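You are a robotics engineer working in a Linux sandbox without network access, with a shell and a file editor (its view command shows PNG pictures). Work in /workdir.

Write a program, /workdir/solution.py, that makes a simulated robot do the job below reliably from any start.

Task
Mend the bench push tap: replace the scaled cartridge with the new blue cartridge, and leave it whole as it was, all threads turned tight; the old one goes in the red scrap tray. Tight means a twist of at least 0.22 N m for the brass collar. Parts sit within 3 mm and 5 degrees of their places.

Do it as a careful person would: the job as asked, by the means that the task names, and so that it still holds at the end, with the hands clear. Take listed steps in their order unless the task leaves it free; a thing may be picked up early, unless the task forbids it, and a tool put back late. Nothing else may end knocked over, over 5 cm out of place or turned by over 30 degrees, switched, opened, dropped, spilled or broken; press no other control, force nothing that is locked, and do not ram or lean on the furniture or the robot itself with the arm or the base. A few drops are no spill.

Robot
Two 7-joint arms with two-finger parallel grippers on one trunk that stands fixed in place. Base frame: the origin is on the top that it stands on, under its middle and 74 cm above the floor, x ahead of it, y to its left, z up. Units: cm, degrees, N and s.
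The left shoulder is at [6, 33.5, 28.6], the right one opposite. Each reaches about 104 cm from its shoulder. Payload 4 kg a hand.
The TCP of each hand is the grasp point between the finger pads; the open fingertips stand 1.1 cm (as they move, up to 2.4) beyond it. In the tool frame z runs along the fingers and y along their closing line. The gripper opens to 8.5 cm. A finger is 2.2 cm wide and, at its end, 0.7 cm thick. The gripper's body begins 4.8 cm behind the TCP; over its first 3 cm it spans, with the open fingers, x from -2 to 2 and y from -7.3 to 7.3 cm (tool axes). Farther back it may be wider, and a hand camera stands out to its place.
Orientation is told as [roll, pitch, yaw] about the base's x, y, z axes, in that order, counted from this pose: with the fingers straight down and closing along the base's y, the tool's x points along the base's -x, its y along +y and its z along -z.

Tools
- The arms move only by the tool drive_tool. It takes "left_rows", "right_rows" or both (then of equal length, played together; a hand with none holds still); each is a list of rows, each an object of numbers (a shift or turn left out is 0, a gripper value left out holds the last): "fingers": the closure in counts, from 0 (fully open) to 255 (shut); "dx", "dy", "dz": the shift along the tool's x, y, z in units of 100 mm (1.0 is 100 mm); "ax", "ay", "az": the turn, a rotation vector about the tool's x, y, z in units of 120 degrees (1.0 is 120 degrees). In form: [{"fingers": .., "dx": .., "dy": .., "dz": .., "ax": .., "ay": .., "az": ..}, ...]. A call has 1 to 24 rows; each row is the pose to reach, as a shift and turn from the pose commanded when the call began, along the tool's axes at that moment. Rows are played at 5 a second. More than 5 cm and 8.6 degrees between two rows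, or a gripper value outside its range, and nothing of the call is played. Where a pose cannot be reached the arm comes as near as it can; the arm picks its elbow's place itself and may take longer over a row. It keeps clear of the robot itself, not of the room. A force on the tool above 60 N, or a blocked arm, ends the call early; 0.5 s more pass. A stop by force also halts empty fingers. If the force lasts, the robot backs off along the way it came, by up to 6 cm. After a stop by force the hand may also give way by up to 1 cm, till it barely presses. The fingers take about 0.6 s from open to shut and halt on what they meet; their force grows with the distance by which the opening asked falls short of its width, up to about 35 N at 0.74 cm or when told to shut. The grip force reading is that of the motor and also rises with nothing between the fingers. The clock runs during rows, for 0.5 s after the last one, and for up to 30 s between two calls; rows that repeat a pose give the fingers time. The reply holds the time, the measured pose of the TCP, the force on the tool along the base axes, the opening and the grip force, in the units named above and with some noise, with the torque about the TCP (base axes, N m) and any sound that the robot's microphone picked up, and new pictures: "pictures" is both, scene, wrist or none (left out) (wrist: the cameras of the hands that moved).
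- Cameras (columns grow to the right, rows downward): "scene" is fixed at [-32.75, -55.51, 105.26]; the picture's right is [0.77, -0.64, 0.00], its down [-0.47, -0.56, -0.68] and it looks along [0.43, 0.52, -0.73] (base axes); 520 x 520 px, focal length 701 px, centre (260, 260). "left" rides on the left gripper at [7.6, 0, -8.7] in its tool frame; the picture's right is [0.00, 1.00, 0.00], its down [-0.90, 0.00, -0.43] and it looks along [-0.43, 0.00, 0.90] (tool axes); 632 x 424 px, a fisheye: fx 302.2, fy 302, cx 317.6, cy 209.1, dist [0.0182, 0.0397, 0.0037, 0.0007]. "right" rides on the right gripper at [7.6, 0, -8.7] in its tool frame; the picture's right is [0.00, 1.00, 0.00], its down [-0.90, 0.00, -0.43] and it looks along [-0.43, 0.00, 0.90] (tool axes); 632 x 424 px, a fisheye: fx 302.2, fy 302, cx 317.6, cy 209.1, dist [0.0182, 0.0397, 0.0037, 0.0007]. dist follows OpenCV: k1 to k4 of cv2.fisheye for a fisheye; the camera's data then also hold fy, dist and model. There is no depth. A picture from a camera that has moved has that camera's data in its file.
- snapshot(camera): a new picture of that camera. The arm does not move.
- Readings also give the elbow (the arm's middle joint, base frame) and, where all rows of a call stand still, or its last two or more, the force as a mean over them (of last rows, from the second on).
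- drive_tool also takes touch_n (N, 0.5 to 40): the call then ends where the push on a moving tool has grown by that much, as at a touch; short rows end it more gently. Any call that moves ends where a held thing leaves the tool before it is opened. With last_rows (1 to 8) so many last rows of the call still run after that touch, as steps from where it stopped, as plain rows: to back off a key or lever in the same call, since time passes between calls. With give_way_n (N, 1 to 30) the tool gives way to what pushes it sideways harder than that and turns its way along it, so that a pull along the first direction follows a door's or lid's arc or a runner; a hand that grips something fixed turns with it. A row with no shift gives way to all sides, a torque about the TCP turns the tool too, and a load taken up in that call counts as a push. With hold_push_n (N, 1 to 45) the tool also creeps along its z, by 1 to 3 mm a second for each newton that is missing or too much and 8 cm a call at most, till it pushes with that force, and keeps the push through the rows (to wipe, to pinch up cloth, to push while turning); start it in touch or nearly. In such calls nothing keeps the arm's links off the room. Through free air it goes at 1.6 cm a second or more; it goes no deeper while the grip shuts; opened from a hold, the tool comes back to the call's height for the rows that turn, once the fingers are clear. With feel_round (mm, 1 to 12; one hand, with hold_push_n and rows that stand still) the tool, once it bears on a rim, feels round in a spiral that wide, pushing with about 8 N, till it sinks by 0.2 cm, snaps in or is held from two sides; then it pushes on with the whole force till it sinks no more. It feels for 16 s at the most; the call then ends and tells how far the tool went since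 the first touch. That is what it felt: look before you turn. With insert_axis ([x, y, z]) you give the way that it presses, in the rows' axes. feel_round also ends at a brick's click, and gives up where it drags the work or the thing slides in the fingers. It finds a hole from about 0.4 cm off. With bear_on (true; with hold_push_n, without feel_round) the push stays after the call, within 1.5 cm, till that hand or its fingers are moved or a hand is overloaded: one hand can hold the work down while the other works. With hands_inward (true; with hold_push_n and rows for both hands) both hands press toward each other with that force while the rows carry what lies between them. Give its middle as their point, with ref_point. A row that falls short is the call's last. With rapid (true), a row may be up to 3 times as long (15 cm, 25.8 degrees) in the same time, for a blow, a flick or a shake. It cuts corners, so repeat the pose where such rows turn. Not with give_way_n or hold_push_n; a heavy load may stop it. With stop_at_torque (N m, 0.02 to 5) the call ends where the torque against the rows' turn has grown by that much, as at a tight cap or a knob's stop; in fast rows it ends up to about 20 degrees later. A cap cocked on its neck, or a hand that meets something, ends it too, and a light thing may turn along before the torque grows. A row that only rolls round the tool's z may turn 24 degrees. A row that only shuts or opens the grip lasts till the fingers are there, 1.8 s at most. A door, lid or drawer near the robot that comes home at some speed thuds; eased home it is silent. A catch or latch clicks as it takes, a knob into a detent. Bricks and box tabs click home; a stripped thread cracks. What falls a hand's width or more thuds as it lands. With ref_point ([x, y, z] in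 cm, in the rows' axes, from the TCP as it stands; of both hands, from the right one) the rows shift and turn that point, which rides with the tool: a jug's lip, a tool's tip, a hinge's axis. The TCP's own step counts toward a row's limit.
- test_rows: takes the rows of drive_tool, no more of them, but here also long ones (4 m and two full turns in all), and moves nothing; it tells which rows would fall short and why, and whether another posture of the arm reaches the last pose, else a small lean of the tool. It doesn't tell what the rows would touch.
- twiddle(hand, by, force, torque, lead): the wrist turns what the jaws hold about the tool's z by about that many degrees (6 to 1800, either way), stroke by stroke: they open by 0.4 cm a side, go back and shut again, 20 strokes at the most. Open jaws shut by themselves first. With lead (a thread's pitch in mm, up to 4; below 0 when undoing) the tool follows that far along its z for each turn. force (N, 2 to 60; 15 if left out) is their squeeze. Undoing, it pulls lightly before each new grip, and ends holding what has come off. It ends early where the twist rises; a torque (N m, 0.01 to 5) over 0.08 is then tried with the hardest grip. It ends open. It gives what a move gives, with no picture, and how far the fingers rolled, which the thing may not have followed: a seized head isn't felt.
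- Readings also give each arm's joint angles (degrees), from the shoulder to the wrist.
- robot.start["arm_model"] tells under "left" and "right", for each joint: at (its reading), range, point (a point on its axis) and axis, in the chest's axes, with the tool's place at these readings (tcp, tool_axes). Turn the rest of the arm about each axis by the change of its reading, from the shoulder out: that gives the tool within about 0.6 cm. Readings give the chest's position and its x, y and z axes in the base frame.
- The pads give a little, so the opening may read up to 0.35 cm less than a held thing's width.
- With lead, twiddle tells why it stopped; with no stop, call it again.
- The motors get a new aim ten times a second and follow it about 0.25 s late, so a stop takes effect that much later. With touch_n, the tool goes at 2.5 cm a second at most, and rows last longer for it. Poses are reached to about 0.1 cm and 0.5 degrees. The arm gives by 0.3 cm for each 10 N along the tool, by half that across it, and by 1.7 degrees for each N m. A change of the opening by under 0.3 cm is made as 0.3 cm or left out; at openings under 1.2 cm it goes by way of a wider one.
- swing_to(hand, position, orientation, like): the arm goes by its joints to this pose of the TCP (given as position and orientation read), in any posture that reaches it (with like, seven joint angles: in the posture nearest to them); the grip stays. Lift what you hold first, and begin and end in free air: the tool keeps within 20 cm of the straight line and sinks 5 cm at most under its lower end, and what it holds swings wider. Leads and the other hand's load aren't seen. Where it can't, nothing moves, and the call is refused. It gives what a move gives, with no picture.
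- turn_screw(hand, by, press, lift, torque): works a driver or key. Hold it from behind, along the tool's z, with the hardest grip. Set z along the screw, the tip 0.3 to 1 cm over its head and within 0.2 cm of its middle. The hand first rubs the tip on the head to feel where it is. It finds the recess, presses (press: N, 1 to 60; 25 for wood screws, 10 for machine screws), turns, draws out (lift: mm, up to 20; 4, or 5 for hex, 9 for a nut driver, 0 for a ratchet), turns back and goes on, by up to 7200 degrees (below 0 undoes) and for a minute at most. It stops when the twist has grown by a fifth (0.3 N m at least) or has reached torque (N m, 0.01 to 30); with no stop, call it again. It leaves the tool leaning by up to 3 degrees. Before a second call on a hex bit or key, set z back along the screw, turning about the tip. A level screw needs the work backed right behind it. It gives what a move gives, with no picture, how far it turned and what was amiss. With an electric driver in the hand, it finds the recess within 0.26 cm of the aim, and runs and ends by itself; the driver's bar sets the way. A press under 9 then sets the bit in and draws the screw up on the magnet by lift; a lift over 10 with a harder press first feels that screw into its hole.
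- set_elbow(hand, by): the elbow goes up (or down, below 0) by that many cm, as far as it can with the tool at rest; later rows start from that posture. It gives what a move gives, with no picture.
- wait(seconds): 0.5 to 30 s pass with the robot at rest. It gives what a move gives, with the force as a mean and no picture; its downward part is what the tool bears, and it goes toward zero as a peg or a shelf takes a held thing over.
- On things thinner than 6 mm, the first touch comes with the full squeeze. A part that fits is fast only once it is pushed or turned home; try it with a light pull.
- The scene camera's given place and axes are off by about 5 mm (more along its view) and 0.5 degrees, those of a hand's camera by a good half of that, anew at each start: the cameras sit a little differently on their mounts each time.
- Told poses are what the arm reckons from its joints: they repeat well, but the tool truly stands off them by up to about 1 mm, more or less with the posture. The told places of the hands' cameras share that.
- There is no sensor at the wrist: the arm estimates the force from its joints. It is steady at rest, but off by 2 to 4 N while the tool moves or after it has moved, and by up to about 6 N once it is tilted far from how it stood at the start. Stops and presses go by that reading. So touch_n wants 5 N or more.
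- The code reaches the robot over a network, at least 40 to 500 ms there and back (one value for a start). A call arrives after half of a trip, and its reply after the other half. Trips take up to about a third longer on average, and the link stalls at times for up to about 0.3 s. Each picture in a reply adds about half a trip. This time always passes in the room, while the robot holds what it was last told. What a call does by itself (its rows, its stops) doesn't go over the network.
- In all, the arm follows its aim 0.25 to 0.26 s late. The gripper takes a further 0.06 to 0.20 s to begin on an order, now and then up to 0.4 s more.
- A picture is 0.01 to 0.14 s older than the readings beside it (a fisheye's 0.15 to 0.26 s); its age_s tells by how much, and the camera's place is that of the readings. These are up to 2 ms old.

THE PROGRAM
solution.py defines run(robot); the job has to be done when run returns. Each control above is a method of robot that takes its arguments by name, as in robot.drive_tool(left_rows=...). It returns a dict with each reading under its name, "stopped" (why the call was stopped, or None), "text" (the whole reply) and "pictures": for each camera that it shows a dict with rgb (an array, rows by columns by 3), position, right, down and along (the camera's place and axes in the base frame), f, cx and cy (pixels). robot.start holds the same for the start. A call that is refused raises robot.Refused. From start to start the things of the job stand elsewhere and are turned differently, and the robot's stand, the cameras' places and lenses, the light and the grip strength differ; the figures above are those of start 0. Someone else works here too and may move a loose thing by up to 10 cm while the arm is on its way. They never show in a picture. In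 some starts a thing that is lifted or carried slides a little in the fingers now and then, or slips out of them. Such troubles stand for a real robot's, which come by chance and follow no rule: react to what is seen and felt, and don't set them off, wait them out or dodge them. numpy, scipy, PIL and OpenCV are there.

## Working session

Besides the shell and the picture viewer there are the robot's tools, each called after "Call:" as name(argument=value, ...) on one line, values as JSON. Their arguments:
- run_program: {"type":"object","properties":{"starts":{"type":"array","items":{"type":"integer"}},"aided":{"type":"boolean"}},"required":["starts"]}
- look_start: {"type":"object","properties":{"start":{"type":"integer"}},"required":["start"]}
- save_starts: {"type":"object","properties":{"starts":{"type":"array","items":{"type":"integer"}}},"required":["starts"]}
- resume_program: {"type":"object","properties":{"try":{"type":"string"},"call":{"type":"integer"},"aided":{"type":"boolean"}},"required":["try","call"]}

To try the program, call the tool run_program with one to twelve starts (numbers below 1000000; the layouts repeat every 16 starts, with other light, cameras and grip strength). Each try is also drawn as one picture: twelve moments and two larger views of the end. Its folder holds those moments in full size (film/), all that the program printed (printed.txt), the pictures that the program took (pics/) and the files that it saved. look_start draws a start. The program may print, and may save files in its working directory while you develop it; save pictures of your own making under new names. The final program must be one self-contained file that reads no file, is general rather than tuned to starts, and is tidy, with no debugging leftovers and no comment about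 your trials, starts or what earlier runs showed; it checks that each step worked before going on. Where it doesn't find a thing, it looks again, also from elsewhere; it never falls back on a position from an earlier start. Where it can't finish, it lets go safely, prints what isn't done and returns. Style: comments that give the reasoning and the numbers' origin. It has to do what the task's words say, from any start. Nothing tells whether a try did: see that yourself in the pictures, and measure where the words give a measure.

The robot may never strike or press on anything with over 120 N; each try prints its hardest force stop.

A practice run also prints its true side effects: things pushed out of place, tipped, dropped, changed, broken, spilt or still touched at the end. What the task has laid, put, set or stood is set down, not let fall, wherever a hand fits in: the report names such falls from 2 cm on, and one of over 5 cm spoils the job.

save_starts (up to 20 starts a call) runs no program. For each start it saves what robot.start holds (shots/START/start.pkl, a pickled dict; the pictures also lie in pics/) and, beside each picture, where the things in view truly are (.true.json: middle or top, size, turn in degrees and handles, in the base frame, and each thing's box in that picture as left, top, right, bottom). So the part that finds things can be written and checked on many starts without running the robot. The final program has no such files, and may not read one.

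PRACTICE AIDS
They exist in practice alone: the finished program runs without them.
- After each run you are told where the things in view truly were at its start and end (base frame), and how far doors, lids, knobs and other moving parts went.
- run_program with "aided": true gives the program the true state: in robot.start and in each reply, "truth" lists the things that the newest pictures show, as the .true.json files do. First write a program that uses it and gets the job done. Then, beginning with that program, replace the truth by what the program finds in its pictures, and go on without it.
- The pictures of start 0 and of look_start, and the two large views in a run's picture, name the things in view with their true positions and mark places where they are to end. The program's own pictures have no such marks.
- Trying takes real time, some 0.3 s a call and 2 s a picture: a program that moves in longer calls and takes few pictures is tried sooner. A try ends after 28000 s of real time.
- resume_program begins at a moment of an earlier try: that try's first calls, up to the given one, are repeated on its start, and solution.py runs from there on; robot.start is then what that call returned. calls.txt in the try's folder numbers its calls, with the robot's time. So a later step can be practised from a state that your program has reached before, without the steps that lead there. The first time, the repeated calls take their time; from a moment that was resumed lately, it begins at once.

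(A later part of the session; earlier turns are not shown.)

```bash
cd /workdir && cat src/10_head.py src/20_arm.py
```

```text
"""Mend the bench push tap: cap off, collar off, cartridges swapped, collar tight, cap on.

Everything is found with the hand cameras, by laying a drawn outline over the picture. The cap and
the collar wait on the bench beside the tap, and each move is checked by touch or by another look.

Lengths are in cm, angles in degrees, and places in the base frame unless a name says otherwise.
"""
from dataclasses import dataclass
from functools import partial
from itertools import islice, product, tee

import cv2
import numpy as np
from scipy.optimize import least_squares
from scipy.spatial.transform import Rotation

UP = np.array([0.0, 0.0, 1.0])


class GiveUp(Exception):
    """A step cannot be done; the message says why."""


class Mishap(Exception):
    """A step went wrong in a way that another go may mend; the message says how."""


def unit(v):
    return v / np.linalg.norm(v, axis=-1, keepdims=True)


def level(bearing):
    """The level unit vector with this bearing."""
    turn = np.radians(bearing)
    return np.stack([np.cos(turn), np.sin(turn), 0 * turn], -1)


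def tilted(tilt, bearing):
    """The unit vector that leans from the vertical toward a bearing."""
    return np.sin(np.radians(tilt)) * level(bearing) + np.cos(np.radians(tilt)) * UP


def bearing_of(v):
    return float(np.degrees(np.arctan2(v[1], v[0])))


def wrap(degrees):
    return (degrees + 180.0) % 360.0 - 180.0


def level_distance(a, b):
    return float(np.linalg.norm((a - b)[:2]))


# ----------------------------------------------------------------------------------- the parts

# Colours as the hand cameras show them, in units of the green of the bench's wood. A material has
# two: where it faces the ceiling, and where it faces sideways (there, metal mirrors the wood).
WOOD = (1.22, 1.0, 0.73)
PAPER, RED, PLATE_BLUE = (1.27, 1.25, 1.15), (1.35, 0.44, 0.4), (0.5, 0.8, 1.13)
CHROME = (1.3, 1.3, 1.3), (0.95, 0.75, 0.52)
BEVEL = CHROME[0], CHROME[0]
DOT = (0.55, 0.75, 1.3), (0.35, 0.4, 0.7)
BRASS = (1.45, 1.15, 0.38), (0.65, 0.42, 0.16)
BLUE = (0.22, 0.43, 0.95), (0.2, 0.27, 0.55)
SCALE = (0.85, 0.66, 0.4), (0.55, 0.4, 0.24)
VERDIGRIS = (0.7, 0.8, 0.5), (0.45, 0.45, 0.27)


@dataclass(frozen=True)
class Part:
    """A round part of the tap. Heights count from its foot; all were measured in pictures."""
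    name: str
    shape: tuple        # its pieces: low, high, outer radius, bore radius, material
    grip_width: float   # what the fingers read when they hold it
    tips_z: float       # how far down its side the fingertips go
    seat_z: float       # its foot's height over the bench when it is home in the tap
    mark: tuple         # the patch of colour that gives it away: height, radius, colour
    lying_tilt: float = 90.0

    @property
    def height(self):
        return self.shape[-1][1]

    @property
    def radius(self):
        return max(piece[2] for piece in self.shape)


def cartridge(name, body, stem, mark):
    """Only the neck stands out of the tap, so the tips stay 0.2 over the flange. Lying, it rests on
    the flange and the barrel's end, which lifts the stem by 6 degrees."""
    shape = ((0.1, 3.5, 1.2, 0, body), (3.5, 3.75, 1.55, 0, body), (3.75, 5.25, 0.9, 0, body),
             (5.25, 6.27, 0.4, 0, stem))
    return Part(name, shape, 1.8, 3.95, 7.4, mark, 84.0)


CAP = Part("chrome cap", ((0, 4.7, 2.4, 2.1, CHROME), (4.7, 5.07, 2.15, 0, BEVEL), (5.07, 5.1, 0.8, 0, DOT)),
           4.75, 1.45, 9.5, (2.8, 2.0, CHROME[0]))
# The wider tap body is right under the collar, so the tips stay 0.2 over its foot.
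COLLAR = Part("brass collar", ((0.05, 1.85, 2.02, 1.7, BRASS), (1.85, 2.1, 1.88, 0.98, BRASS)),
              3.98, 0.2, 9.6, (1.05, 1.8, BRASS[0]))
OLD = cartridge("scaled cartridge", SCALE, VERDIGRIS, (5.8, 0.45, VERDIGRIS[0]))
NEW = cartridge("blue cartridge", BLUE, BRASS, (2.8, 1.3, BLUE[0]))

NECK_TOP = 10.9     # of the tap's threaded neck
PITCH = 0.15        # of its right-hand thread
THREAD = 1080.0     # three turns from where the collar takes to its seat


@dataclass
class Place:
    """Where a thing is: the middle of its foot and the direction from there to its top."""
    foot: np.ndarray
    axis: np.ndarray

    @property
    def tilt(self):
        return float(np.degrees(np.arccos(np.clip(self.axis[2], -1, 1))))

    @property
    def standing(self):
        """On either end."""
        return not 10 < self.tilt < 170

    @property
    def lying(self):
        return 45 < self.tilt < 135

    def point(self, height):
        return self.foot + height * self.axis

    def in_tool(self, pose):
        return Place((self.foot - pose.at) @ pose.axes, self.axis @ pose.axes)

    def in_base(self, pose):
        return Place(pose.at + pose.axes @ self.foot, pose.axes @ self.axis)

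    def differs(self, other, by=0.7):
        """The default is what the open fingers leave room for; a turn of 8 degrees counts as much."""
        return np.linalg.norm(self.point(1.5) - other.point(1.5)) + 5 * np.linalg.norm(self.axis - other.axis) > by

    def frame(self):
        """Three square directions as rows, the last one along the axis."""
        side = unit(np.cross(self.axis, [0.3, 0.5, 0.8]))
        return np.array([side, np.cross(self.axis, side), self.axis])


def resting(part, ground, tilt=0.0, bearing=0.0):
    """A part at rest with its middle over a point of the ground, its top tilted toward a bearing."""
    axis = tilted(tilt, bearing)
    height = part.radius if abs(axis[2]) < 0.5 else part.height / 2
    return Place(ground + height * UP - part.height / 2 * axis, axis)


# ------------------------------------------------------------------------------------ the arms

FINGERS_DOWN = np.diag([-1.0, 1.0, -1.0])   # the tool's axes at roll = pitch = yaw = 0
WIDEST = 8.5
SLACK = 2.0     # the fingers pass a part 1 cm off on either side
EMPTY = 0.4     # even a cartridge that has slid down to its stem keeps the fingers 0.8 apart
CAMERA = np.array([7.6, 0.0, -8.7])     # in the tool frame
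ELBOW_UP = [-35, 0, 0, 80, 0, 100, 100]     # roughly, the joint angles of either arm at its rest
LOW_ELBOW = 36.0    # any lower, and the arm may touch the leaflet, whose top is at 26.5
EASY_WINDING = 60.0     # of the wrist: over the tap, this keeps the camera off both the spout and the leaflet


@dataclass
class Pose:
    """A pose of the TCP. Its yaw is not wrapped, so it also tells how far the wrist is wound."""
    at: np.ndarray
    angles: np.ndarray

    def __post_init__(self):
        self.at = np.array(self.at, float)
        self.angles = np.array(self.angles, float)
        self.axes = Rotation.from_euler("xyz", self.angles, degrees=True).as_matrix() @ FINGERS_DOWN

    @property
    def yaw(self):
        return self.angles[2]

    @property
    def leans(self):
        return abs(self.angles[1]) > 5

    def upright(self):
        return Pose(self.at, [0, 0, self.yaw])

    def shifted(self, by):
        return Pose(self.at + by, self.angles)

    def at_height(self, z):
        return Pose([self.at[0], self.at[1], z], self.angles)

    def is_near(self, other, way=2.0, turn=8.0):
        return np.linalg.norm(self.at - other.at) < way and np.abs(self.angles - other.angles).max() < turn

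    def turned(self, by, rise=0.0):
        return Pose(self.at + rise * UP, self.angles + [0, 0, by])

    def toward(self, other, share):
        return Pose(self.at + share * (other.at - self.at),
                    self.angles + share * (other.angles - self.angles))


def between(a, b, step, turn_step):
    """Poses from a (left out) to b, at most these steps apart."""
    count = max(np.linalg.norm(b.at - a.at) / step, np.linalg.norm(b.angles - a.angles) / turn_step, 1)
    count = int(np.ceil(count))
    return [a.toward(b, k / count) for k in range(1, count + 1)]


def tip_reach(opening):
    """How far the fingertips stand beyond the TCP: they swing on links 5.7 long, from 1.1 to 2.4."""
    return 1.1 + 0.92 * (np.sqrt(5.715 ** 2 - (opening / 2 - 0.49) ** 2) - 4.304)


class Arm:
    """One arm, moved to poses in the base frame."""

    def __init__(self, robot, side):
        self.robot, self.side = robot, side
        self.sign = 1.0 if side == "left" else -1.0
        model = robot.start["arm_model"][side]
        self.shoulder = np.array(model["point"][1]) + robot.start["chest position"]
        self.hand_length = np.linalg.norm(np.subtract(model["tcp"], model["point"][5]))
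        self.aim = Pose(robot.start[side + "_position"], robot.start[side + "_orientation"])
        self.camera_error = np.zeros(6)
        self.held = None    # the part in the fingers
        self.taken = self.grip = None   # its place in the tool frame when it was gripped, and now
        self.missed = []    # poses that it has failed to get to
        self.read(robot.start)

    def read(self, reply):
        self.reply = reply
        angles = np.array(reply[self.side + "_orientation"], float)
        angles[2] = self.aim.yaw + wrap(angles[2] - self.aim.yaw)
        self.pose = Pose(reply[self.side + "_position"], angles)
        self.width = reply[self.side + "_width"]

    @property
    def load(self):
        """The held part's place in the base frame."""
        return self.grip.in_base(self.pose)

    def heard(self, sound):
        return any(line.startswith("heard") and sound in line for line in self.reply["text"].splitlines())

    def look(self):
        self.read(self.robot.wait(seconds=0.5))     # a picture is up to 0.26 s old, and must show the hand at rest
        reply = self.robot.snapshot(camera=self.side)
        SAVE(self, reply)
        return Picture(reply["pictures"][self.side], self.pose, self.width, self.camera_error)

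    def rows(self, poses):
        rows = []
        for pose in poses:
            shift = self.aim.axes.T @ (pose.at - self.aim.at) / 10
            turn = Rotation.from_matrix(self.aim.axes.T @ pose.axes).as_rotvec(degrees=True) / 120
            rows.append(dict(zip(("dx", "dy", "dz", "ax", "ay", "az"), map(float, (*shift, *turn)))))
        return rows

    def one_call_to(self, pose):
        """Rows count from the aim at the call's start, so a call stays under half a turn. While the
        hand leans, the elbow drifts down, so calls are short enough to keep an eye on it."""
        if pose.leans or self.aim.leans:
            return self.aim.is_near(pose, 9.0, 20.0)
        return abs(pose.yaw - self.aim.yaw) < 170

    def elbow_is_up(self):
        """Raise it, if it might get too low within a call."""
        if self.reply[self.side + "_elbow"][2] < LOW_ELBOW + 12:
            self.read(self.robot.set_elbow(hand=self.side, by=30.0))
            TRACE(self, "elbow")
        return self.reply[self.side + "_elbow"][2] > LOW_ELBOW

    def play(self, poses, **options):
        """Drive through closely spaced poses. Returns why it stopped early, or None."""
        while poses:
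            count = 1
            while count < min(len(poses), 24) and self.one_call_to(poses[count]):
                count += 1
            if poses[count - 1].leans and not self.elbow_is_up() and poses[count - 1].at[2] < self.aim.at[2]:
                return "the elbow is too low"
            reply = self.robot.drive_tool(**{self.side + "_rows": self.rows(poses[:count])}, **options)
            self.aim, poses = poses[count - 1], poses[count:]
            self.read(reply)
            stopped = reply["stopped"] or ("out of reach" if "out of reach" in reply["text"] else None)
            if stopped or "hold_push_n" in options:
                self.aim = self.pose
            TRACE(self, "play", options)
            self.check_grip()
            if stopped:
                return stopped
        return None

    def check_grip(self):
        if self.held and (self.width < EMPTY or "left the tool" in (self.reply["stopped"] or "")):
            self.held = None
            raise Mishap("it slipped out of the fingers")

    def swing(self, goal):
        """Go by the joints, into the posture with the elbow up. False if the robot finds no way."""
        try:
            reply = self.robot.swing_to(hand=self.side, position=goal.at.tolist(),
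                                        orientation=wrap(goal.angles).tolist(), like=ELBOW_UP)
        except self.robot.Refused:
            return False
        self.aim = goal
        self.read(reply)
        if reply["stopped"]:
            self.aim = self.pose
        TRACE(self, "swing")
        self.check_grip()
        return True

    def go(self, *waypoints, step=3.0, turn_step=8.0, **options):
        """Straight lines through the waypoints, resting at each so that no corner is cut."""
        poses, last = [], self.aim
        for point in waypoints:
            poses += between(last, point, step, turn_step) + [point]
            last = point
        return self.play(poses[:-1], **options)

    def feel(self, goal, newtons=8.0):
        """Creep to the goal. True if something was touched on the way."""
        return self.go(goal, step=0.5, touch_n=newtons) is not None

    def settle(self, goal):
        """Go to a near pose in free air, then make up for what the joints' friction leaves over."""
        self.go(goal, step=1.0)
        for _ in range(2):
            if level_distance(self.pose.at, goal.at) < 0.05 and np.abs(self.pose.angles - goal.angles).max() < 0.4:
                break
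            self.aim = self.aim.toward(self.pose, 0.7)
            self.go(goal)

    def can_go(self, *waypoints):
        """Ask the robot whether these straight lines are in reach and clear of itself."""
        for step in (12.0, 25.0):   # as fine as 24 rows allow
            poses = [pose for leg in zip((self.aim, *waypoints), waypoints) for pose in between(*leg, step, 2 * step)]
            if len(poses) <= 24:
                break
        return "every row is in reach" in self.robot.test_rows(**{self.side + "_rows": self.rows(poses)})["text"]

    def fingers(self, opening):
        """Set the opening; 0 is the hardest grip."""
        self.held = None
        closure = 255 * max(1 - opening / WIDEST, 0)
        self.read(self.robot.drive_tool(**{self.side + "_rows": [{"fingers": closure}]}))
        TRACE(self, "fingers", opening)

    def grasp(self, part, anyhow=False):
        """Shut the fingers. True if they stopped at this part's width, or else, if that will do, on any of it."""
        self.fingers(0)
        if abs(self.width - part.grip_width) < 0.25 or anyhow and self.width > 1.5:
            self.held = part
        return self.held is not None

    def squared(self, place):
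        """The grip on a part seen at this place: the pads centre it and lie flat on its sides, or on its ends."""
        part, grip = self.held, place.in_tool(self.pose)
        slant, half = abs(grip.axis[1]), part.height / 2
        on_ends = slant > 0.95 or slant > 0.3 and abs(self.width - part.height) < abs(self.width - part.grip_width)
        axis = unit(grip.axis * ([0, 1, 0] if on_ends else [1, 0, 1]))
        return Place(grip.point(half) * [1, 0, 1] - half * axis, axis)

    def winding(self, pose):
        """The last joint's angle with the elbow upright: 180 where the camera faces the shoulder."""
        reach = pose.at - self.hand_length * pose.axes[:, 2] - self.shoulder
        return 180 + self.sign * (np.degrees(np.arctan2(reach[1], reach[0])) - pose.yaw)

    def reaches(self, pose):
        """The elbow folds to 145 degrees, which keeps the wrist 24.3 from the shoulder, and near
        the last joint's end (175) the arm swings its elbow down among the things on the bench."""
        reach = pose.at - self.hand_length * pose.axes[:, 2] - self.shoulder
        return (25.3 < np.linalg.norm(reach) < 70 and abs(self.winding(pose)) < 150
                and not any(map(pose.is_near, self.missed)))

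    def yaw_for(self, at, winding):
        return self.sign * (self.winding(Pose(at, [0, 0, 0])) - winding)

    def yaws(self, at):
        return [self.yaw_for(at, winding) for winding in range(-135, 136, 15)]
```

```bash
cd /workdir && cat src/30_bench.py
```

```text
# ---------------------------------------------------------------------- the bench and free room

TRAY_SIZE = (13.0, 11.0, 3.2)
TRAY_FLOOR = 0.4
PLATE_SIZE = (9.0, 12.0, 0.5)   # the tap's blue plate; the spout runs along its short side
SPOUT = ((2.0, 5.5), (9.5, 8.0))    # its two ends: how far out from the tap's axis, and how high
LEAFLET_RISE = (14.0, 26.5)     # how far its top edge is behind and above its bottom edge
LEAFLET_WIDTH = 42.0
WORK_AREA = ((-2.0, 40.0), (-34.0, 34.0))    # x and y: the bench top between the two arms


def box(middle, axes, size):
    """A solid, as the function that gives the distance of points from it (below 0 inside)."""
    def distance(points):
        out = np.abs((points - middle) @ axes.T) - np.array(size) / 2
        return np.linalg.norm(np.maximum(out, 0), axis=-1) + np.minimum(out.max(-1), 0)
    return distance


def block(place, size):
    """An upright box whose first side runs along the place's level axis."""
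    return box(place.foot + size[2] / 2 * UP, np.array([place.axis, np.cross(UP, place.axis), UP]), size)


def rod(start, end, radius):
    start, end = np.array(start, float), np.array(end, float)
    axis, length = unit(end - start), np.linalg.norm(end - start)

    def distance(points):
        offset = points - (start + end) / 2
        along = offset @ axis
        out = np.stack([np.abs(along) - length / 2,
                        np.linalg.norm(offset - along[..., None] * axis, axis=-1) - radius], -1)
        return np.linalg.norm(np.maximum(out, 0), axis=-1) + np.minimum(out.max(-1), 0)
    return distance


# The robot's own fixed pieces: the trunk's foot, bar and mast, and the two arms' columns.
ROBOT_SOLIDS = [rod([0, 0, 0], [0, 0, 8.5], 4.9), box([-3.0, 0, 9.7], np.eye(3), (19.0, 4.8, 2.8)),
                rod([-0.8, 0, 11], [-13, 0, 60], 1.9),
                rod([6, 33.5, 0], [6, 33.5, 45], 5.5), rod([6, -33.5, 0], [6, -33.5, 45], 5.5)]


def hand_points(opening):
    """Points about 1 cm apart over the hand's outline, in the tool frame."""
    tip, half = tip_reach(opening), opening / 2
    # From the fingertip back: z, outer y, half thickness in x.
    outline = np.array([[-9.5, 7.0, 2.0], [-6.5, max(6.3, half + 3.1), 2.0], [tip - 5.0, half + 3.3, 2.0],
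                        [tip - 3.8, half + 2.2, 1.6], [tip - 3.0, half + 1.4, 1.15], [tip, half + 0.8, 1.15]])
    points = []
    for z in np.linspace(-9.5, tip, 14):
        outer, thick = (np.interp(z, outline[:, 0], outline[:, k]) for k in (1, 2))
        inner = half if z > -4.8 else 0.0
        for y in np.linspace(inner, outer, 2 + int(outer - inner)):
            points += [(x, s * y, z) for x in (-thick, 0, thick) for s in (-1, 1)]
    # The wrist, back to the far side of its bending joint.
    for radius, zs in ((4.0, (-7.8, -9, -11)), (4.7, (-14, -18, -23)), (5.2, (-27, -31, -34))):
        points += [radius * level(bearing) + z * UP for z in zs for bearing in range(0, 360, 20)]
    # The hand camera, the box opposite to it, and the white module behind the camera.
    for xs, ys, zs in (((5, 7.5, 10), (-2, 0, 2), (-7, -9.5, -12)), ((-5, -8), (-2.5, 0, 2.5), (-8, -10.5, -13)),
                       ((5, 8), (-5, -2.5, 0, 2.5, 5), (-13.5, -17))):
        points += [(x, y, z) for x in xs for y in ys for z in zs]
    return np.array(points)


def part_points(part, place):
    """Points over a part's outline."""
    ring = level(np.arange(0, 360, 30)) @ place.frame()
    return np.vstack([place.point(height) + radius * ring
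                      for low, high, radius, _, _ in part.shape for height in (low, (low + high) / 2, high)])


def part_solids(part, place):
    return [rod(place.point(low), place.point(high), radius) for low, high, radius, _, _ in part.shape]


def clearance(solids, points, poses):
    """The least distance to the solids of points that ride with the tool through these poses."""
    cloud = np.concatenate([pose.at + points @ pose.axes.T for pose in poses])
    return min(solid(cloud).min() for solid in solids)


class Bench:
    """What is known of the things on the bench."""

    def __init__(self):
        # Each of these three is a Place with a level axis: along the spout, along the tray's long
        # side, and from the middle of the leaflet's bottom edge toward its back.
        self.tap = self.tray = self.leaflet = None
        self.places = {}    # of the parts that are not in a hand
        self.phantoms = []  # places where the wanted part seemed to be, and was not
        self.vacated = None     # where the part in the hand was taken from

    def seat(self, part):
        return Place(self.tap.foot + part.seat_z * UP, UP)

    def on_tap(self, place):
        return 6 < place.foot[2] < 13.5 and level_distance(place.foot, self.tap.foot) < 2.5

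    def in_tray(self, point):
        return self.tray is not None and block(self.tray, TRAY_SIZE)(np.array([*point[:2], 1.0])) < 0

    def ground(self, point):
        """The point of the bench top, the tray's floor or the tap's plate that lies under a point."""
        on_plate = block(self.tap, PLATE_SIZE)(np.array([*point[:2], 0.25])) < 0
        return np.array([*point[:2], TRAY_FLOOR if self.in_tray(point) else PLATE_SIZE[2] if on_plate else 0.0])

    def put_to_rest(self, part, place):
        """Where a part that is let go at this place comes to rest."""
        tilt = part.lying_tilt if place.lying else 0.0 if place.tilt < 90 else 180.0
        return resting(part, self.ground(place.point(part.height / 2)), tilt, bearing_of(place.axis))

    def solids(self, without=()):
        """All that a hand could run into, but for these parts."""
        solids = list(ROBOT_SOLIDS)
        if self.tap is not None:
            foot, out = self.tap.foot, self.tap.axis
            solids += [block(self.tap, PLATE_SIZE), block(self.tap, (6.0, 6.0, 3.0)),
                       rod(foot, foot + CAP.seat_z * UP, 2.4), rod(foot, foot + NECK_TOP * UP, 1.6),
                       rod(*(foot + reach * out + height * UP for reach, height in SPOUT), 1.1),
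                       rod(foot + 10.6 * out + 4.8 * UP, foot + 10.2 * out + 8.8 * UP, 1.6)]
        if self.tray is not None:
            for k in range(4):
                out, deep, wide = level(bearing_of(self.tray.axis) + 90 * k), TRAY_SIZE[k % 2], TRAY_SIZE[1 - k % 2]
                solids.append(block(Place(self.tray.point(0) + (deep / 2 - 0.2) * out, out), (0.4, wide, TRAY_SIZE[2])))
        if self.leaflet is not None:
            rise = LEAFLET_RISE[0] * self.leaflet.axis + LEAFLET_RISE[1] * UP
            along = np.cross(UP, self.leaflet.axis)
            back = np.cross(along, unit(rise))
            solids.append(box(self.leaflet.foot + 8 * back, np.array([unit(rise), along, back]),
                              (2 * np.linalg.norm(rise), LEAFLET_WIDTH, 16)))
        for part, place in self.places.items():
            if part not in without:
                solids += part_solids(part, place)
        return solids

    def may_be(self, part, place):
        """Not at a phantom, nor inside a known thing, whose edges its outline has only borrowed."""
        if not all(place.differs(phantom, by=2.0) for phantom in self.phantoms):
            return False
        return self.on_tap(place) or min(solid(part_points(part, place)).min() for solid in self.solids([part])) > -0.9

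    def free_spots(self, in_tray):
        """Points of the tray, or else of the bench top: the roomiest first, and of those the nearest."""
        spots = np.array(list(product(*(np.arange(*limits, 1.0) for limits in WORK_AREA), [0.0])))
        room = np.min([solid(spots + height * UP) for solid in self.solids() for height in (0.3, 3, 8)], axis=0)
        room = np.minimum(room, spots[:, 0] - WORK_AREA[0][0])    # behind that, the bench ends
        distance = np.linalg.norm(spots - self.tap.foot, axis=1)
        inside = block(self.tray, TRAY_SIZE)(spots + UP) < 0
        order = np.argsort(0.08 * distance - np.minimum(room, 7.0))
        wanted = (inside == in_tray) & (room > 3.0) & (in_tray | (distance < 25))
        return [self.ground(spot) for spot in spots[order[wanted[order]]][:240:3]]


# ------------------------------------------------------------------------ choosing grips and ways

RISE = 7.5  # from a grip to its hover: the fingertips then pass over any loose part
CEILING = 34.0  # with the TCP there, any load passes over the leaflet, the tallest thing on the bench
# Room round the hand: as liked, what the errors of seeing need, and the margin in the hand's outline used up.
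AMPLE, TIGHT, BRUSHING = 2.0, 0.4, -0.2
HALF_TURNS = 180 * np.arange(-3, 4)
LEANS = np.arange(-40, 51, 10)  # the tool's pitch; any more, and the camera or the box opposite meets the bench


def signed_tilt(place, yaw):
    return np.degrees(np.arctan2(place.axis @ level(yaw), place.axis[2]))


def grip_angle(grip):
    """How far a held part's axis is turned about the closing line, from pointing up the fingers."""
    return np.degrees(np.arctan2(grip.axis[0], -grip.axis[2]))


def grip_for(part, angle):
    """The place in the tool frame at which to hold a part at that angle.

    The pinch is 1 cm behind the fingertips. A slanting fingertip dips one corner, 1.1 off its
    middle, so the pinch goes that much farther up the part."""
    sin, cos = np.sin(np.radians(angle)), np.cos(np.radians(angle))
    axis, height = np.array([sin, 0, -cos]), part.tips_z + abs(cos) + 1.1 * abs(sin)
    if abs(angle) > 120:
        height = part.height - height
    return Place((tip_reach(part.grip_width) - 1.0) * UP - height * axis, axis)


def by_ends(grip):
    return abs(grip.axis[1]) > 0.5


def opening_for(part, slant):
    """For a part whose axis has that share along the closing line."""
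    return min(part.grip_width * np.sqrt(max(1 - slant ** 2, 0)) + part.height * abs(slant) + SLACK, WIDEST)


def pose_for(grip, place, yaw):
    """The tool's pose, with its closing line level, that brings a part so held to a place."""
    lean = 0.0 if by_ends(grip) else wrap(grip_angle(grip) + signed_tilt(place, yaw))
    pose = Pose(place.foot, [0, np.clip(lean, LEANS[0], LEANS[-1]), yaw])
    return pose.shifted(-pose.axes @ grip.foot)


def landing_tilt(part, grip):
    """The least tilt at which a part so held can be put to rest; it rights itself by 7 degrees."""
    if by_ends(grip):
        return part.lying_tilt
    return next(tilt for tilt in (0, part.lying_tilt, -part.lying_tilt, 180)
                if LEANS[0] - 7 <= wrap(grip_angle(grip) + tilt) <= LEANS[-1] + 7)


def ranked(bench, part, candidates, hand, least_room):
    """Of (cost, arm, pose), those in reach with room for the hand's points on the way down, the best first.

    A cm of room, up to 2.5, is worth 20 degrees of lean, and a clear view of the part from above
    or from close by a little less each. A half-wound wrist breaks ties."""
    solids, body, options = bench.solids([part]), hand[hand[:, 2] < -4], []
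    for cost, arm, pose in candidates:
        way = [pose.shifted(height * UP) for height in np.linspace(0, RISE, 4)]
        if arm.reaches(way[0]) and arm.reaches(way[-1]) and pose.at[2] + min(body @ pose.axes[2]) > 0.7:
            room = clearance(solids, hand, way)
            if room > least_room:
                for rise in (0 * UP, RISE * pose.axes[2]):
                    sight = np.linspace(CAMERA + rise, [0, 0, 2], 12)[:9]
                    cost += 0.8 * (clearance(solids, sight, [pose]) < 0.8)
                cost += 0.05 * abs(pose.angles[1]) - min(room, 2.5) + 0.002 * abs(arm.winding(pose) - EASY_WINDING)
                options.append((cost, arm, pose))
    return sorted(options, key=lambda option: option[0])


def approaches(bench, part, place, arms, least_room=TIGHT):
    """Ways to take a part, with the first of these arms if that is as good.

    A fallen part is taken with the tool leaning one way, so that leaning the other way rights it by
    a quarter turn. The scrap needs no righting."""
    candidates = []
    for arm in arms:
        yaws = arm.yaws(place.foot) if place.standing else bearing_of(place.axis) + HALF_TURNS
        for yaw, lean in product(yaws, LEANS):
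            angle = wrap(lean - signed_tilt(place, yaw))
            if not (place.lying and abs(angle) > 100):
                grip = grip_for(part, angle)
                cost = 0.3 * (arm is not arms[0]) + abs(landing_tilt(part, grip)) / 15 * (part is not OLD)
                candidates.append((cost, arm, pose_for(grip, place, yaw)))
    return ranked(bench, part, candidates, hand_points(part.grip_width + SLACK), least_room)


def last_resorts(bench, part, place, arms, least_room):
    """Ways to take a part that lies too near something for any of those.

    The hand may then lean either way, and take it by its ends, or aslant so that the shutting
    fingers turn it. The pinch is 0.35 over its axis, which keeps the fingertips off the bench."""
    for slant in (0, 90, 30, -30, 60, -60) if place.lying else ():
        pinch = place.point(part.height / 2 if slant == 90 else np.mean(part.shape[0][:2])) + 0.35 * UP
        poses = [Pose(pinch, [0, lean, yaw]) for yaw in bearing_of(place.axis) + slant + HALF_TURNS for lean in LEANS]
        poses = [pose.shifted((1.0 - tip_reach(part.grip_width)) * pose.axes[:, 2]) for pose in poses]
        # Nothing else may lie between the fingers, so their whole sweep has to be free.
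        sweep = np.linspace(opening_for(part, np.sin(np.radians(slant))), 3.8, 4)
        hand = np.vstack([hand_points(width) for width in sweep])
        yield from ranked(bench, part, product([0.0], arms, poses), hand, least_room)


def ways_to_take(bench, part, place, arms):
    """All of those. The hand feels its way down, so where nothing else fits it may brush past things."""
    for least_room, ways in product((TIGHT, BRUSHING), (approaches, last_resorts)):
        yield from ways(bench, part, place, arms, least_room)


def landings(bench, arm, arms):
    """Ways to set the held part down: the scrap in the tray, any other part beside the tap.

    One that cannot be stood up yet goes where the next grip should bring it nearer to that, and so
    not back where it came from. Any other place comes last."""
    part, grip = arm.held, arm.grip
    tilt, hand = landing_tilt(part, grip), hand_points(min(arm.width + SLACK, WIDEST))

    def promising(place):
        best = approaches(bench, part, place, arms, least_room)[:1] if place.differs(bench.vacated, by=5.0) else []
        return any(abs(landing_tilt(part, place.in_tool(pose))) < abs(tilt) for _, _, pose in best)

    others = []
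    for least_room, spot in product((AMPLE, TIGHT), bench.free_spots(in_tray=part is OLD)):
        poses = [pose_for(grip, resting(part, spot, tilt, yaw + 90 * grip.axis[1]), yaw) for yaw in arm.yaws(spot)]
        for option in ranked(bench, part, product([0.0], [arm], poses), hand, least_room)[:8]:
            if tilt == 0 or part is OLD or promising(grip.in_base(option[2])):
                yield option
            else:
                others.append(option)
    yield from others


def route(bench, arm, goal):
    """Up, across and down, no higher than it takes for hand and load to clear everything amply.

    A leaning hand is set upright for the crossing: high up, the wrist cannot bend that far."""
    solids, points = bench.solids(), hand_points(arm.width)
    if arm.held:
        points = np.vstack([points, part_points(arm.held, arm.grip)])

    def clear_leg(start, end):
        for height in np.arange(min(max(start.at[2], end.at[2]), CEILING), CEILING + 1.0, 2.0):
            leg = [pose.at_height(max(height, pose.at[2])) for pose in (start, end)]
            poses = between(*leg, 1.5, 8.0)
            if all(arm.reaches(pose) for pose in poses[2:]) and clearance(solids, points, poses) > AMPLE:
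                break
        return leg

    leaving = clear_leg(arm.aim, arm.aim.upright()) if arm.aim.leans else []
    arriving = clear_leg(goal, goal.upright())[::-1] if goal.leans else []
    crossing = clear_leg(leaving[1] if leaving else arm.aim, arriving[0] if arriving else goal)
    return leaving + crossing + arriving + [goal]
```

```bash
cd /workdir && cat src/40_eyes.py
```

```text
# -------------------------------------------------------------------------------------- seeing

# How well a drawn outline agrees with a picture, from 0 to 1. Bare wood gives under 0.15 and
# clutter up to 0.35; a part gives 0.4 to 0.9, but from 0.2 in shade or against its own colour.
FAINT, SEEN, SURE = 0.18, 0.27, 0.4


def tone(colour):
    """Two colour differences and a little of the brightness.

    Shade and mirrored things change a metal's brightness severalfold but hardly its hue, so the
    differences are divided by most of the brightness (not by all, or dark noise would count)."""
    red, green, blue = np.moveaxis(np.asarray(colour, np.float32), -1, 0)
    bright = (red + green + blue) / 3 + 0.08
    return np.stack([(red - green) / bright ** 0.6, (blue - green) / bright ** 0.6, 0.2 * np.log(bright)], -1)


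@dataclass
class Outline:
    """The edges that a thing should show: points on them, the direction across each as the camera
    sees it, and the change of tone in that direction."""
    points: np.ndarray
    across: np.ndarray
    steps: np.ndarray


def crest(place, eye):
    """The bearing, in a lying part's frame, of the line of its wall that mirrors the ceiling into the eye."""
    frame = place.frame()
    return bearing_of(level(bearing_of(frame @ (eye - place.foot))) + level(bearing_of(frame @ UP)))


def colours_seen(part, place, eye, points, backdrop):
    """The colour that each ray from the eye through a point meets first.

    The ends of a standing part face the ceiling; of a lying one, its wall does for 45 degrees to
    either side of the crest. A bore is nearly black inside, or dim if its wide end faces up."""
    frame, top = place.frame(), level(crest(place, eye))
    eye, ray = frame @ (eye - place.foot), (points - eye) @ frame.T
    a, b = (ray[:, :2] ** 2).sum(1), ray[:, :2] @ eye[:2]

    def within(radius):
        root = np.sqrt(np.maximum(b * b - a * (eye[:2] @ eye[:2] - radius ** 2), 0))
        return (-b - root) / a, (-b + root) / a

    nearest, mouth, seen = np.full(len(ray), np.inf), np.full(len(ray), np.inf), np.tile(backdrop, (len(ray), 1))
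    for low, high, radius, bore, material in part.shape:
        first, last = np.sort((np.array([low, high]) - eye[2]) / ray[:, 2:], axis=1).T
        (wall_in, wall_out), (bore_in, bore_out) = within(radius), within(bore)
        in_bore = (bore_in < first) & (first < bore_out)
        mouth = np.where(in_bore, np.minimum(mouth, first), mouth)
        enter = np.where(in_bore, bore_out, np.maximum(wall_in, first))
        hit = (enter < np.minimum(wall_out, last)) & (enter < nearest)
        on_crest = (eye + enter[:, None] * ray) @ top > radius * np.cos(np.radians(45))
        lit = np.where(enter == first, not place.lying, place.lying & on_crest)
        nearest[hit], seen[hit] = enter[hit], np.where(lit[hit, None], *material)
    seen[mouth < nearest] = np.multiply(part.shape[0][4][0], 0.33 if place.tilt > 135 else 0.06)
    return seen


def part_outline(part, place, eye, backdrop=WOOD):
    """Of all the rims and flanks of a part's pieces, those across which the colour changes."""
    frame, top = place.frame(), crest(place, eye)
    toward = frame @ (eye - place.foot)
    points, tangents = [], []
    for low, high, outer, bore, _ in part.shape:
        for radius in filter(None, (outer, bore)):
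            ring = level(np.arange(0, 360, 14 / radius))
            points += [radius * ring + low * UP, radius * ring + high * UP]
            tangents += [np.cross(UP, ring)] * 2
        graze = np.degrees(np.arccos(min(outer / np.hypot(*toward[:2]), 1)))
        heights = np.arange(low + 0.12, high, 0.25)[:, None] * UP
        for bearing in (bearing_of(toward) - graze, bearing_of(toward) + graze, top - 45, top + 45):
            points.append(outer * level(bearing) + heights)
            tangents.append(0 * heights + UP)
    points = place.foot + np.vstack(points) @ frame
    across = unit(np.cross(np.vstack(tangents) @ frame, points - eye))
    ahead, behind = (tone(colours_seen(part, place, eye, points + nudge * across, backdrop))
                     for nudge in (0.003, -0.003))
    edge = (ahead != behind).any(1)
    return Outline(points[edge], across[edge], (ahead - behind)[edge])


def dot_outline(place, eye):
    """The rim of the blue dot on the cap's top."""
    ring = level(np.arange(0, 360, 8))
    points = place.foot + CAP.shape[-1][2] * ring
    return Outline(points, unit(np.cross(np.cross(UP, ring), points - eye)), 0 * ring + tone(DOT[0]) - tone(CHROME[0]))


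def straight_outline(lines, eye):
    """Straight edges (start, end, colour) with that colour on their left and wood on their right."""
    points, across, steps = [], [], []
    for start, end, colour in lines:
        along = np.linspace(start, end, int(np.linalg.norm(end - start) / 0.7) + 2)[1:-1]
        points.append(along)
        across.append(unit(np.cross(end - start, along - eye)))
        steps.append(0 * along + tone(colour) - tone(WOOD))
    return Outline(np.vstack(points), np.vstack(across), np.vstack(steps))


def box_sides(place, size, colour, eye):
    """A box's silhouette: the foot of the sides that face the eye, and the top of the others."""
    for k in range(4):
        out = level(bearing_of(place.axis) + 90 * k)
        middle, half = place.foot + size[k % 2] / 2 * out, size[1 - k % 2] / 2 * np.cross(UP, out)
        if (eye - middle) @ out < 0:
            middle = middle + size[2] * UP
        yield middle - half, middle + half, colour


def tray_outline(place, eye):
    return straight_outline(box_sides(place, TRAY_SIZE, RED, eye), eye)


def tap_outline(place, eye):
    """The plate, and the spout's flanks to tell its front from its back."""
    root, tip = (place.point(reach) + height * UP for reach, height in SPOUT)
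    middle, flank = (root + tip) / 2, 0.8 * np.cross(UP, place.axis)
    return straight_outline([*box_sides(place, PLATE_SIZE, PLATE_BLUE, eye), (middle - flank, tip - flank, CHROME[0]),
                             (tip + flank, middle + flank, CHROME[0])], eye)


def leaflet_outline(place, eye):
    """Its bottom edge and the lowest third of its sides."""
    half = LEAFLET_WIDTH / 2 * np.cross(UP, place.axis)
    rise = (LEAFLET_RISE[0] * place.axis + LEAFLET_RISE[1] * UP) / 3
    corners = [place.foot + half + rise, place.foot + half, place.foot - half, place.foot - half + rise]
    return straight_outline([(start, end, PAPER) for start, end in zip(corners, corners[1:])], eye)


def shift(vector, cost=0.0):
    """A way in which a thing may be off its guess, at its farthest, and the agreement that costs."""
    return np.array([*vector, 0, 0, 0, cost])


def turn(vector, cost=0.0):
    return np.array([0, 0, 0, *vector, cost])


def sideways(span):
    return [shift([span, 0, 0]), shift([0, span, 0])]


class Picture:
    """A hand camera's picture, with the camera's place corrected by its mounting error."""

    def __init__(self, shot, pose, opening, error):
        self.shot, self.pose, self.opening = shot, pose, opening
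        self.correct(error)
        # The wood fills much of any picture and serves as the card for exposure and colour cast.
        rgb = shot["rgb"].astype(np.float32) + 4
        red, green, blue = np.moveaxis(rgb, -1, 0)
        wood = (red > 1.08 * green) & (red < 1.45 * green) & (blue > 0.6 * green) & (blue < 0.85 * green) & (green > 50)
        card = np.median(rgb[wood] if wood.sum() > 500 else rgb.reshape(-1, 3), axis=0)
        self.tones = tone(cv2.GaussianBlur(rgb, (0, 0), 0.7) * np.float32(WOOD / card))

    def correct(self, error):
        told = np.array([self.shot[name] for name in ("right", "down", "along")]).T
        self.eye = self.shot["position"] + told @ error[:3]
        self.axes = told @ Rotation.from_rotvec(error[3:6], degrees=True).as_matrix()

    def pixels(self, points):
        """OpenCV's fisheye model."""
        local = (points - self.eye) @ self.axes
        off = np.hypot(local[..., 0], local[..., 1]) + 1e-9
        angle = np.arctan2(off, local[..., 2])
        bent = angle * np.polyval([*self.shot["dist"][::-1], 1.0], angle ** 2)
        return (local[..., :2] * (bent / off)[..., None] * (self.shot["f"], self.shot["fy"])
                + (self.shot["cx"], self.shot["cy"]))

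    def tones_at(self, points):
        """For a table of points."""
        return cv2.remap(self.tones, self.pixels(points).astype(np.float32), None, cv2.INTER_LINEAR,
                         borderMode=cv2.BORDER_REPLICATE)

    def shows(self, points, solids):
        """Which points are in the frame and hidden neither by the gripper nor by these solids."""
        pixels = self.pixels(points)
        framed = ((pixels > 3) & (pixels < np.array(self.tones.shape[1::-1]) - 4)).all(-1)
        sight = points + (np.linspace(0.1, 0.9, 24) ** 2)[:, None, None] * (self.eye - points)
        x, y, z = np.moveaxis((sight - self.pose.at) @ self.pose.axes, -1, 0)
        finger = (np.abs(np.abs(y) - self.opening / 2 - 0.6) < 0.65) & (z < tip_reach(self.opening) + 0.1)
        hidden = (finger & (np.abs(x) < 1.25)) | ((z < -4.8) & (np.abs(x) < 2.0) & (np.abs(y) < 7.3))
        for solid in solids:
            hidden |= solid(sight) < 0
        return framed & ~hidden.any(0)

    def agreement(self, points, outline, weights, reach):
        """For each row of an outline's points: the share of its steps that the picture shows."""
        size = np.linalg.norm(outline.steps, axis=1)
        change = self.tones_at(points + reach * outline.across) - self.tones_at(points - reach * outline.across)
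        found = np.clip((change * outline.steps).sum(-1) / size, -0.2 * size, size)
        # A thing that is mostly hidden must not pass on the little that shows.
        return found @ weights / max(size @ weights, 0.6 * size.sum())

    def match(self, draw, guess, ways, solids=(), pivot=0.0, reach=0.25):
        """Move a thing in these ways until its outline fits best. Returns (agreement, place).

        Tones are compared `reach` to either side of each edge, and the places tried are about that
        far apart; both shrink from round to round. Turns are about the point `pivot` up the axis."""
        ways, place = np.array(ways), guess
        best, span = np.zeros(len(ways)), np.ones(len(ways))
        for share in (1.0, 0.55, 0.3, 0.25):
            outline, middle = draw(place, self.eye), place.point(pivot)
            weights = self.shows(outline.points, solids)
            lever = np.linalg.norm(outline.points - middle, axis=1).max()
            travel = np.linalg.norm(ways[:, :3], axis=1) + lever * np.radians(np.linalg.norm(ways[:, 3:6], axis=1))
            counts = np.clip(np.ceil(span * travel / (share * reach)), 2, 24 // len(ways)).astype(int)
            tries = np.stack(np.meshgrid(*map(np.linspace, -span, span, 2 * counts + 1)), -1).reshape(-1, len(ways))
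            moves = tries @ ways[:, :6]
            points = ((outline.points - middle) @ Rotation.from_rotvec(-moves[:, 3:], degrees=True).as_matrix()
                      + middle + moves[:, None, :3])
            merit = self.agreement(points, outline, weights, share * reach) - (best + tries) ** 2 @ ways[:, 6]
            best, span = best + tries[np.argmax(merit)], span / counts
            axis = Rotation.from_rotvec(best @ ways[:, 3:6], degrees=True).apply(guess.axis)
            place = Place(guess.point(pivot) + best @ ways[:, :3] - pivot * axis, axis)
        outline = draw(place, self.eye)
        # The lens blurs an edge over a pixel and a half.
        reach = 0.4 * reach + 1.5 * np.linalg.norm(place.foot - self.eye) / self.shot["f"]
        return self.agreement(outline.points[None], outline, self.shows(outline.points, solids), reach)[0], place

    def patches(self, colour, height, radius, solids=()):
        """Middles of the patches of this colour in a level plane of the work area, the best first."""
        cell = 0.4
        grid = np.stack(np.meshgrid(*(np.arange(*limits, cell) for limits in WORK_AREA), [height]), -1)[:, :, 0]
        tones = self.tones_at(grid)
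        off, *others = (np.linalg.norm(tones - tone(known), axis=-1) for known in (colour, WOOD, PLATE_BLUE))
        like = np.exp(-(off / 0.6 / np.linalg.norm(tone(colour) - tone(WOOD))) ** 2) * (off <= np.min(others, axis=0))
        like = cv2.GaussianBlur(like, (0, 0), 0.6 * radius / cell)
        peak = (like == cv2.dilate(like, np.ones((7, 7)))) & (like > 0.15)
        middles = grid[peak][np.argsort(-like[peak])]
        return middles[self.shows(middles, solids)][:6]

    def find_tap(self):
        """Its body splits the plate's blue in two, so a patch may be half a plate off the axis."""
        return best_of(self.match(tap_outline, Place(patch * [1, 1, 0], level(bearing)),
                                  sideways(6.0) + [turn(25 * UP)], reach=0.9)
                       for patch in self.patches(PLATE_BLUE, PLATE_SIZE[2], 4.0)[:3] for bearing in range(0, 360, 45))

    def find_tray(self):
        return best_of(self.match(tray_outline, Place(patch * [1, 1, 0], level(bearing)),
                                  sideways(2.5) + [turn(25 * UP)], reach=0.8)
                       for patch in self.patches(RED, TRAY_SIZE[2] / 2, 5.0)[:2] for bearing in range(0, 180, 45))

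    def find_leaflet(self):
        """It stands somewhere along the far side of the work area, facing the robot."""
        return best_of(self.match(leaflet_outline, Place(np.array([x, y, 0.0]), level(0.0)),
                                  [shift([7, 0, 0]), shift([0, 12, 0]), turn(20 * UP)], reach=1.2)
                       for x in (24, 36) for y in (-11, 11))

    def likeness(self, part, place, solids):
        """The share of the area within a part's outline that has about the expected tone."""
        middle, steps = place.point(part.height / 2), np.arange(-3.6, 3.7, 0.3)
        grid = middle + np.array(list(product(steps, steps))) @ Place(middle, unit(middle - self.eye)).frame()[:2]
        colours = colours_seen(part, place, self.eye, grid, WOOD)
        inside = (colours != WOOD).any(1)
        off = np.linalg.norm(self.tones_at(grid[None, inside])[0] - tone(colours[inside]), axis=1)
        shown = self.shows(grid[inside] + part.radius * unit(self.eye - middle), solids)
        return np.exp(-(off / 0.25) ** 2) @ shown / max(shown.sum(), 1)

    def refine(self, part, guess, span, bench):
        """Fit a part at rest near a guess. Only a tipped one has a bearing to be found."""
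        solids, ways = bench.solids([part]), sideways(span) + [turn(25 * UP)] * (not guess.standing)
        draw = partial(part_outline, part, backdrop=RED if bench.in_tray(guess.point(part.height / 2)) else WOOD)
        agreement, place = self.match(draw, guess, ways, solids, part.mark[0])
        return agreement * np.sqrt(self.likeness(part, place, solids)), place

    def in_hand(self, part, taken, solids):
        """Fit a held part, which may since have slid down by up to 2.4 cm and tipped by 5 degrees.

        It does not move sideways, and a step that way looks much like a slide, so that costs more."""
        closing = self.pose.axes[:, 1]
        ways = [shift(1.4 * UP), shift(0.3 * np.cross(closing, UP), 0.3), turn(5 * closing, 0.15)]
        guess = Place(taken.foot - UP, taken.axis)
        return self.match(partial(part_outline, part), guess, ways, solids, part.tips_z + 1)

    def on_tap(self, part, bench):
        """Fit a part's height on the tap's axis, from 0.4 under its seat to 2.8 over it."""
        guess = Place(bench.seat(part).foot + 1.2 * UP, UP)
        return self.match(partial(part_outline, part), guess, [shift(1.6 * UP)], bench.solids([part]))

    def search(self, part, bench):
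        """The best fit of a part anywhere: on the tap, or standing, upside down or lying beside it."""
        solids, (height, radius, colour) = bench.solids([part]), part.mark
        # What falls on the tap drops nearly home, or hangs half tipped on the cartridge's stem.
        # The bare tap fits either fairly well, so only a sure fit counts there.
        seat = bench.seat(part).foot
        guesses = [Place(seat + 0.3 * UP, UP)] + [Place(seat + 1.6 * UP, tilted(43, way)) for way in range(0, 360, 45)]
        fits = [fit for fit in (self.refine(part, guess, 0.6, bench) for guess in guesses) if fit[0] > SURE]
        for tilt, bearings in ((0, [0]), (180, [0]), (part.lying_tilt, range(0, 360, 45))):
            plane = resting(part, 0 * UP, tilt).point(height)[2] + radius / 2
            for patch, bearing in product(self.patches(colour, plane, radius, solids), bearings):
                guess = resting(part, bench.ground(patch), tilt, bearing)
                guess.foot[:2] += (patch - guess.point(height))[:2]
                agreement, place = self.refine(part, guess, 0.5 + 0.6 * radius, bench)
                if part is CAP and tilt == 0:   # but for the dot, its two ends look much alike
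                    dot = Place(place.point(CAP.height), UP)
                    agreement = min(agreement, self.match(dot_outline, dot, sideways(0.4))[0])
                fits.append((agreement, place))
            if part is OLD and tilt < 180:  # the tray's red swamps its small mark, so all of the tray is tried
                for x, y, bearing in product((-3, 0, 3), (-3, 0, 3), bearings):
                    guess = resting(part, bench.tray.foot + [x, y, TRAY_FLOOR], tilt, bearing)
                    fits.append(self.refine(part, guess, 1.5, bench))
        return best_of(fit for fit in fits if bench.may_be(part, fit[1]))


def best_of(fits):
    return max(fits, key=lambda fit: fit[0], default=(0.0, None))


def mounting_error(pictures, dot):
    """Fit a hand camera's mounting error, and the place of the cap's dot, to pictures of that dot.

    Returns the error (shift and turn in the camera's axes) and the dot. The mount is told to be
    off by about 0.3 cm and 0.3 degrees; that is weighed against half a pixel for each sighting."""
    sightings = []
    for picture in pictures:
        agreement, seen = picture.match(dot_outline, Place(dot, UP), sideways(1.6))
        if agreement > SEEN / 2:    # a lamp's glare can bleach most of the dot
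            sightings.append((picture, picture.pixels(seen.foot)))
    if len(sightings) < 4:
        raise GiveUp("the dot on the tap's cap was not found")

    def misses(unknowns):
        for picture, _ in sightings:
            picture.correct(unknowns[:6])
        place = np.array([*unknowns[6:], dot[2]])
        return np.hstack([picture.pixels(place) - pixel for picture, pixel in sightings] + [unknowns[:6] * 0.5 / 0.3])

    found = least_squares(misses, [0, 0, 0, 0, 0, 0, *dot[:2]], loss="soft_l1", f_scale=1.5).x
    return found[:6], np.array([*found[6:], dot[2]])
```

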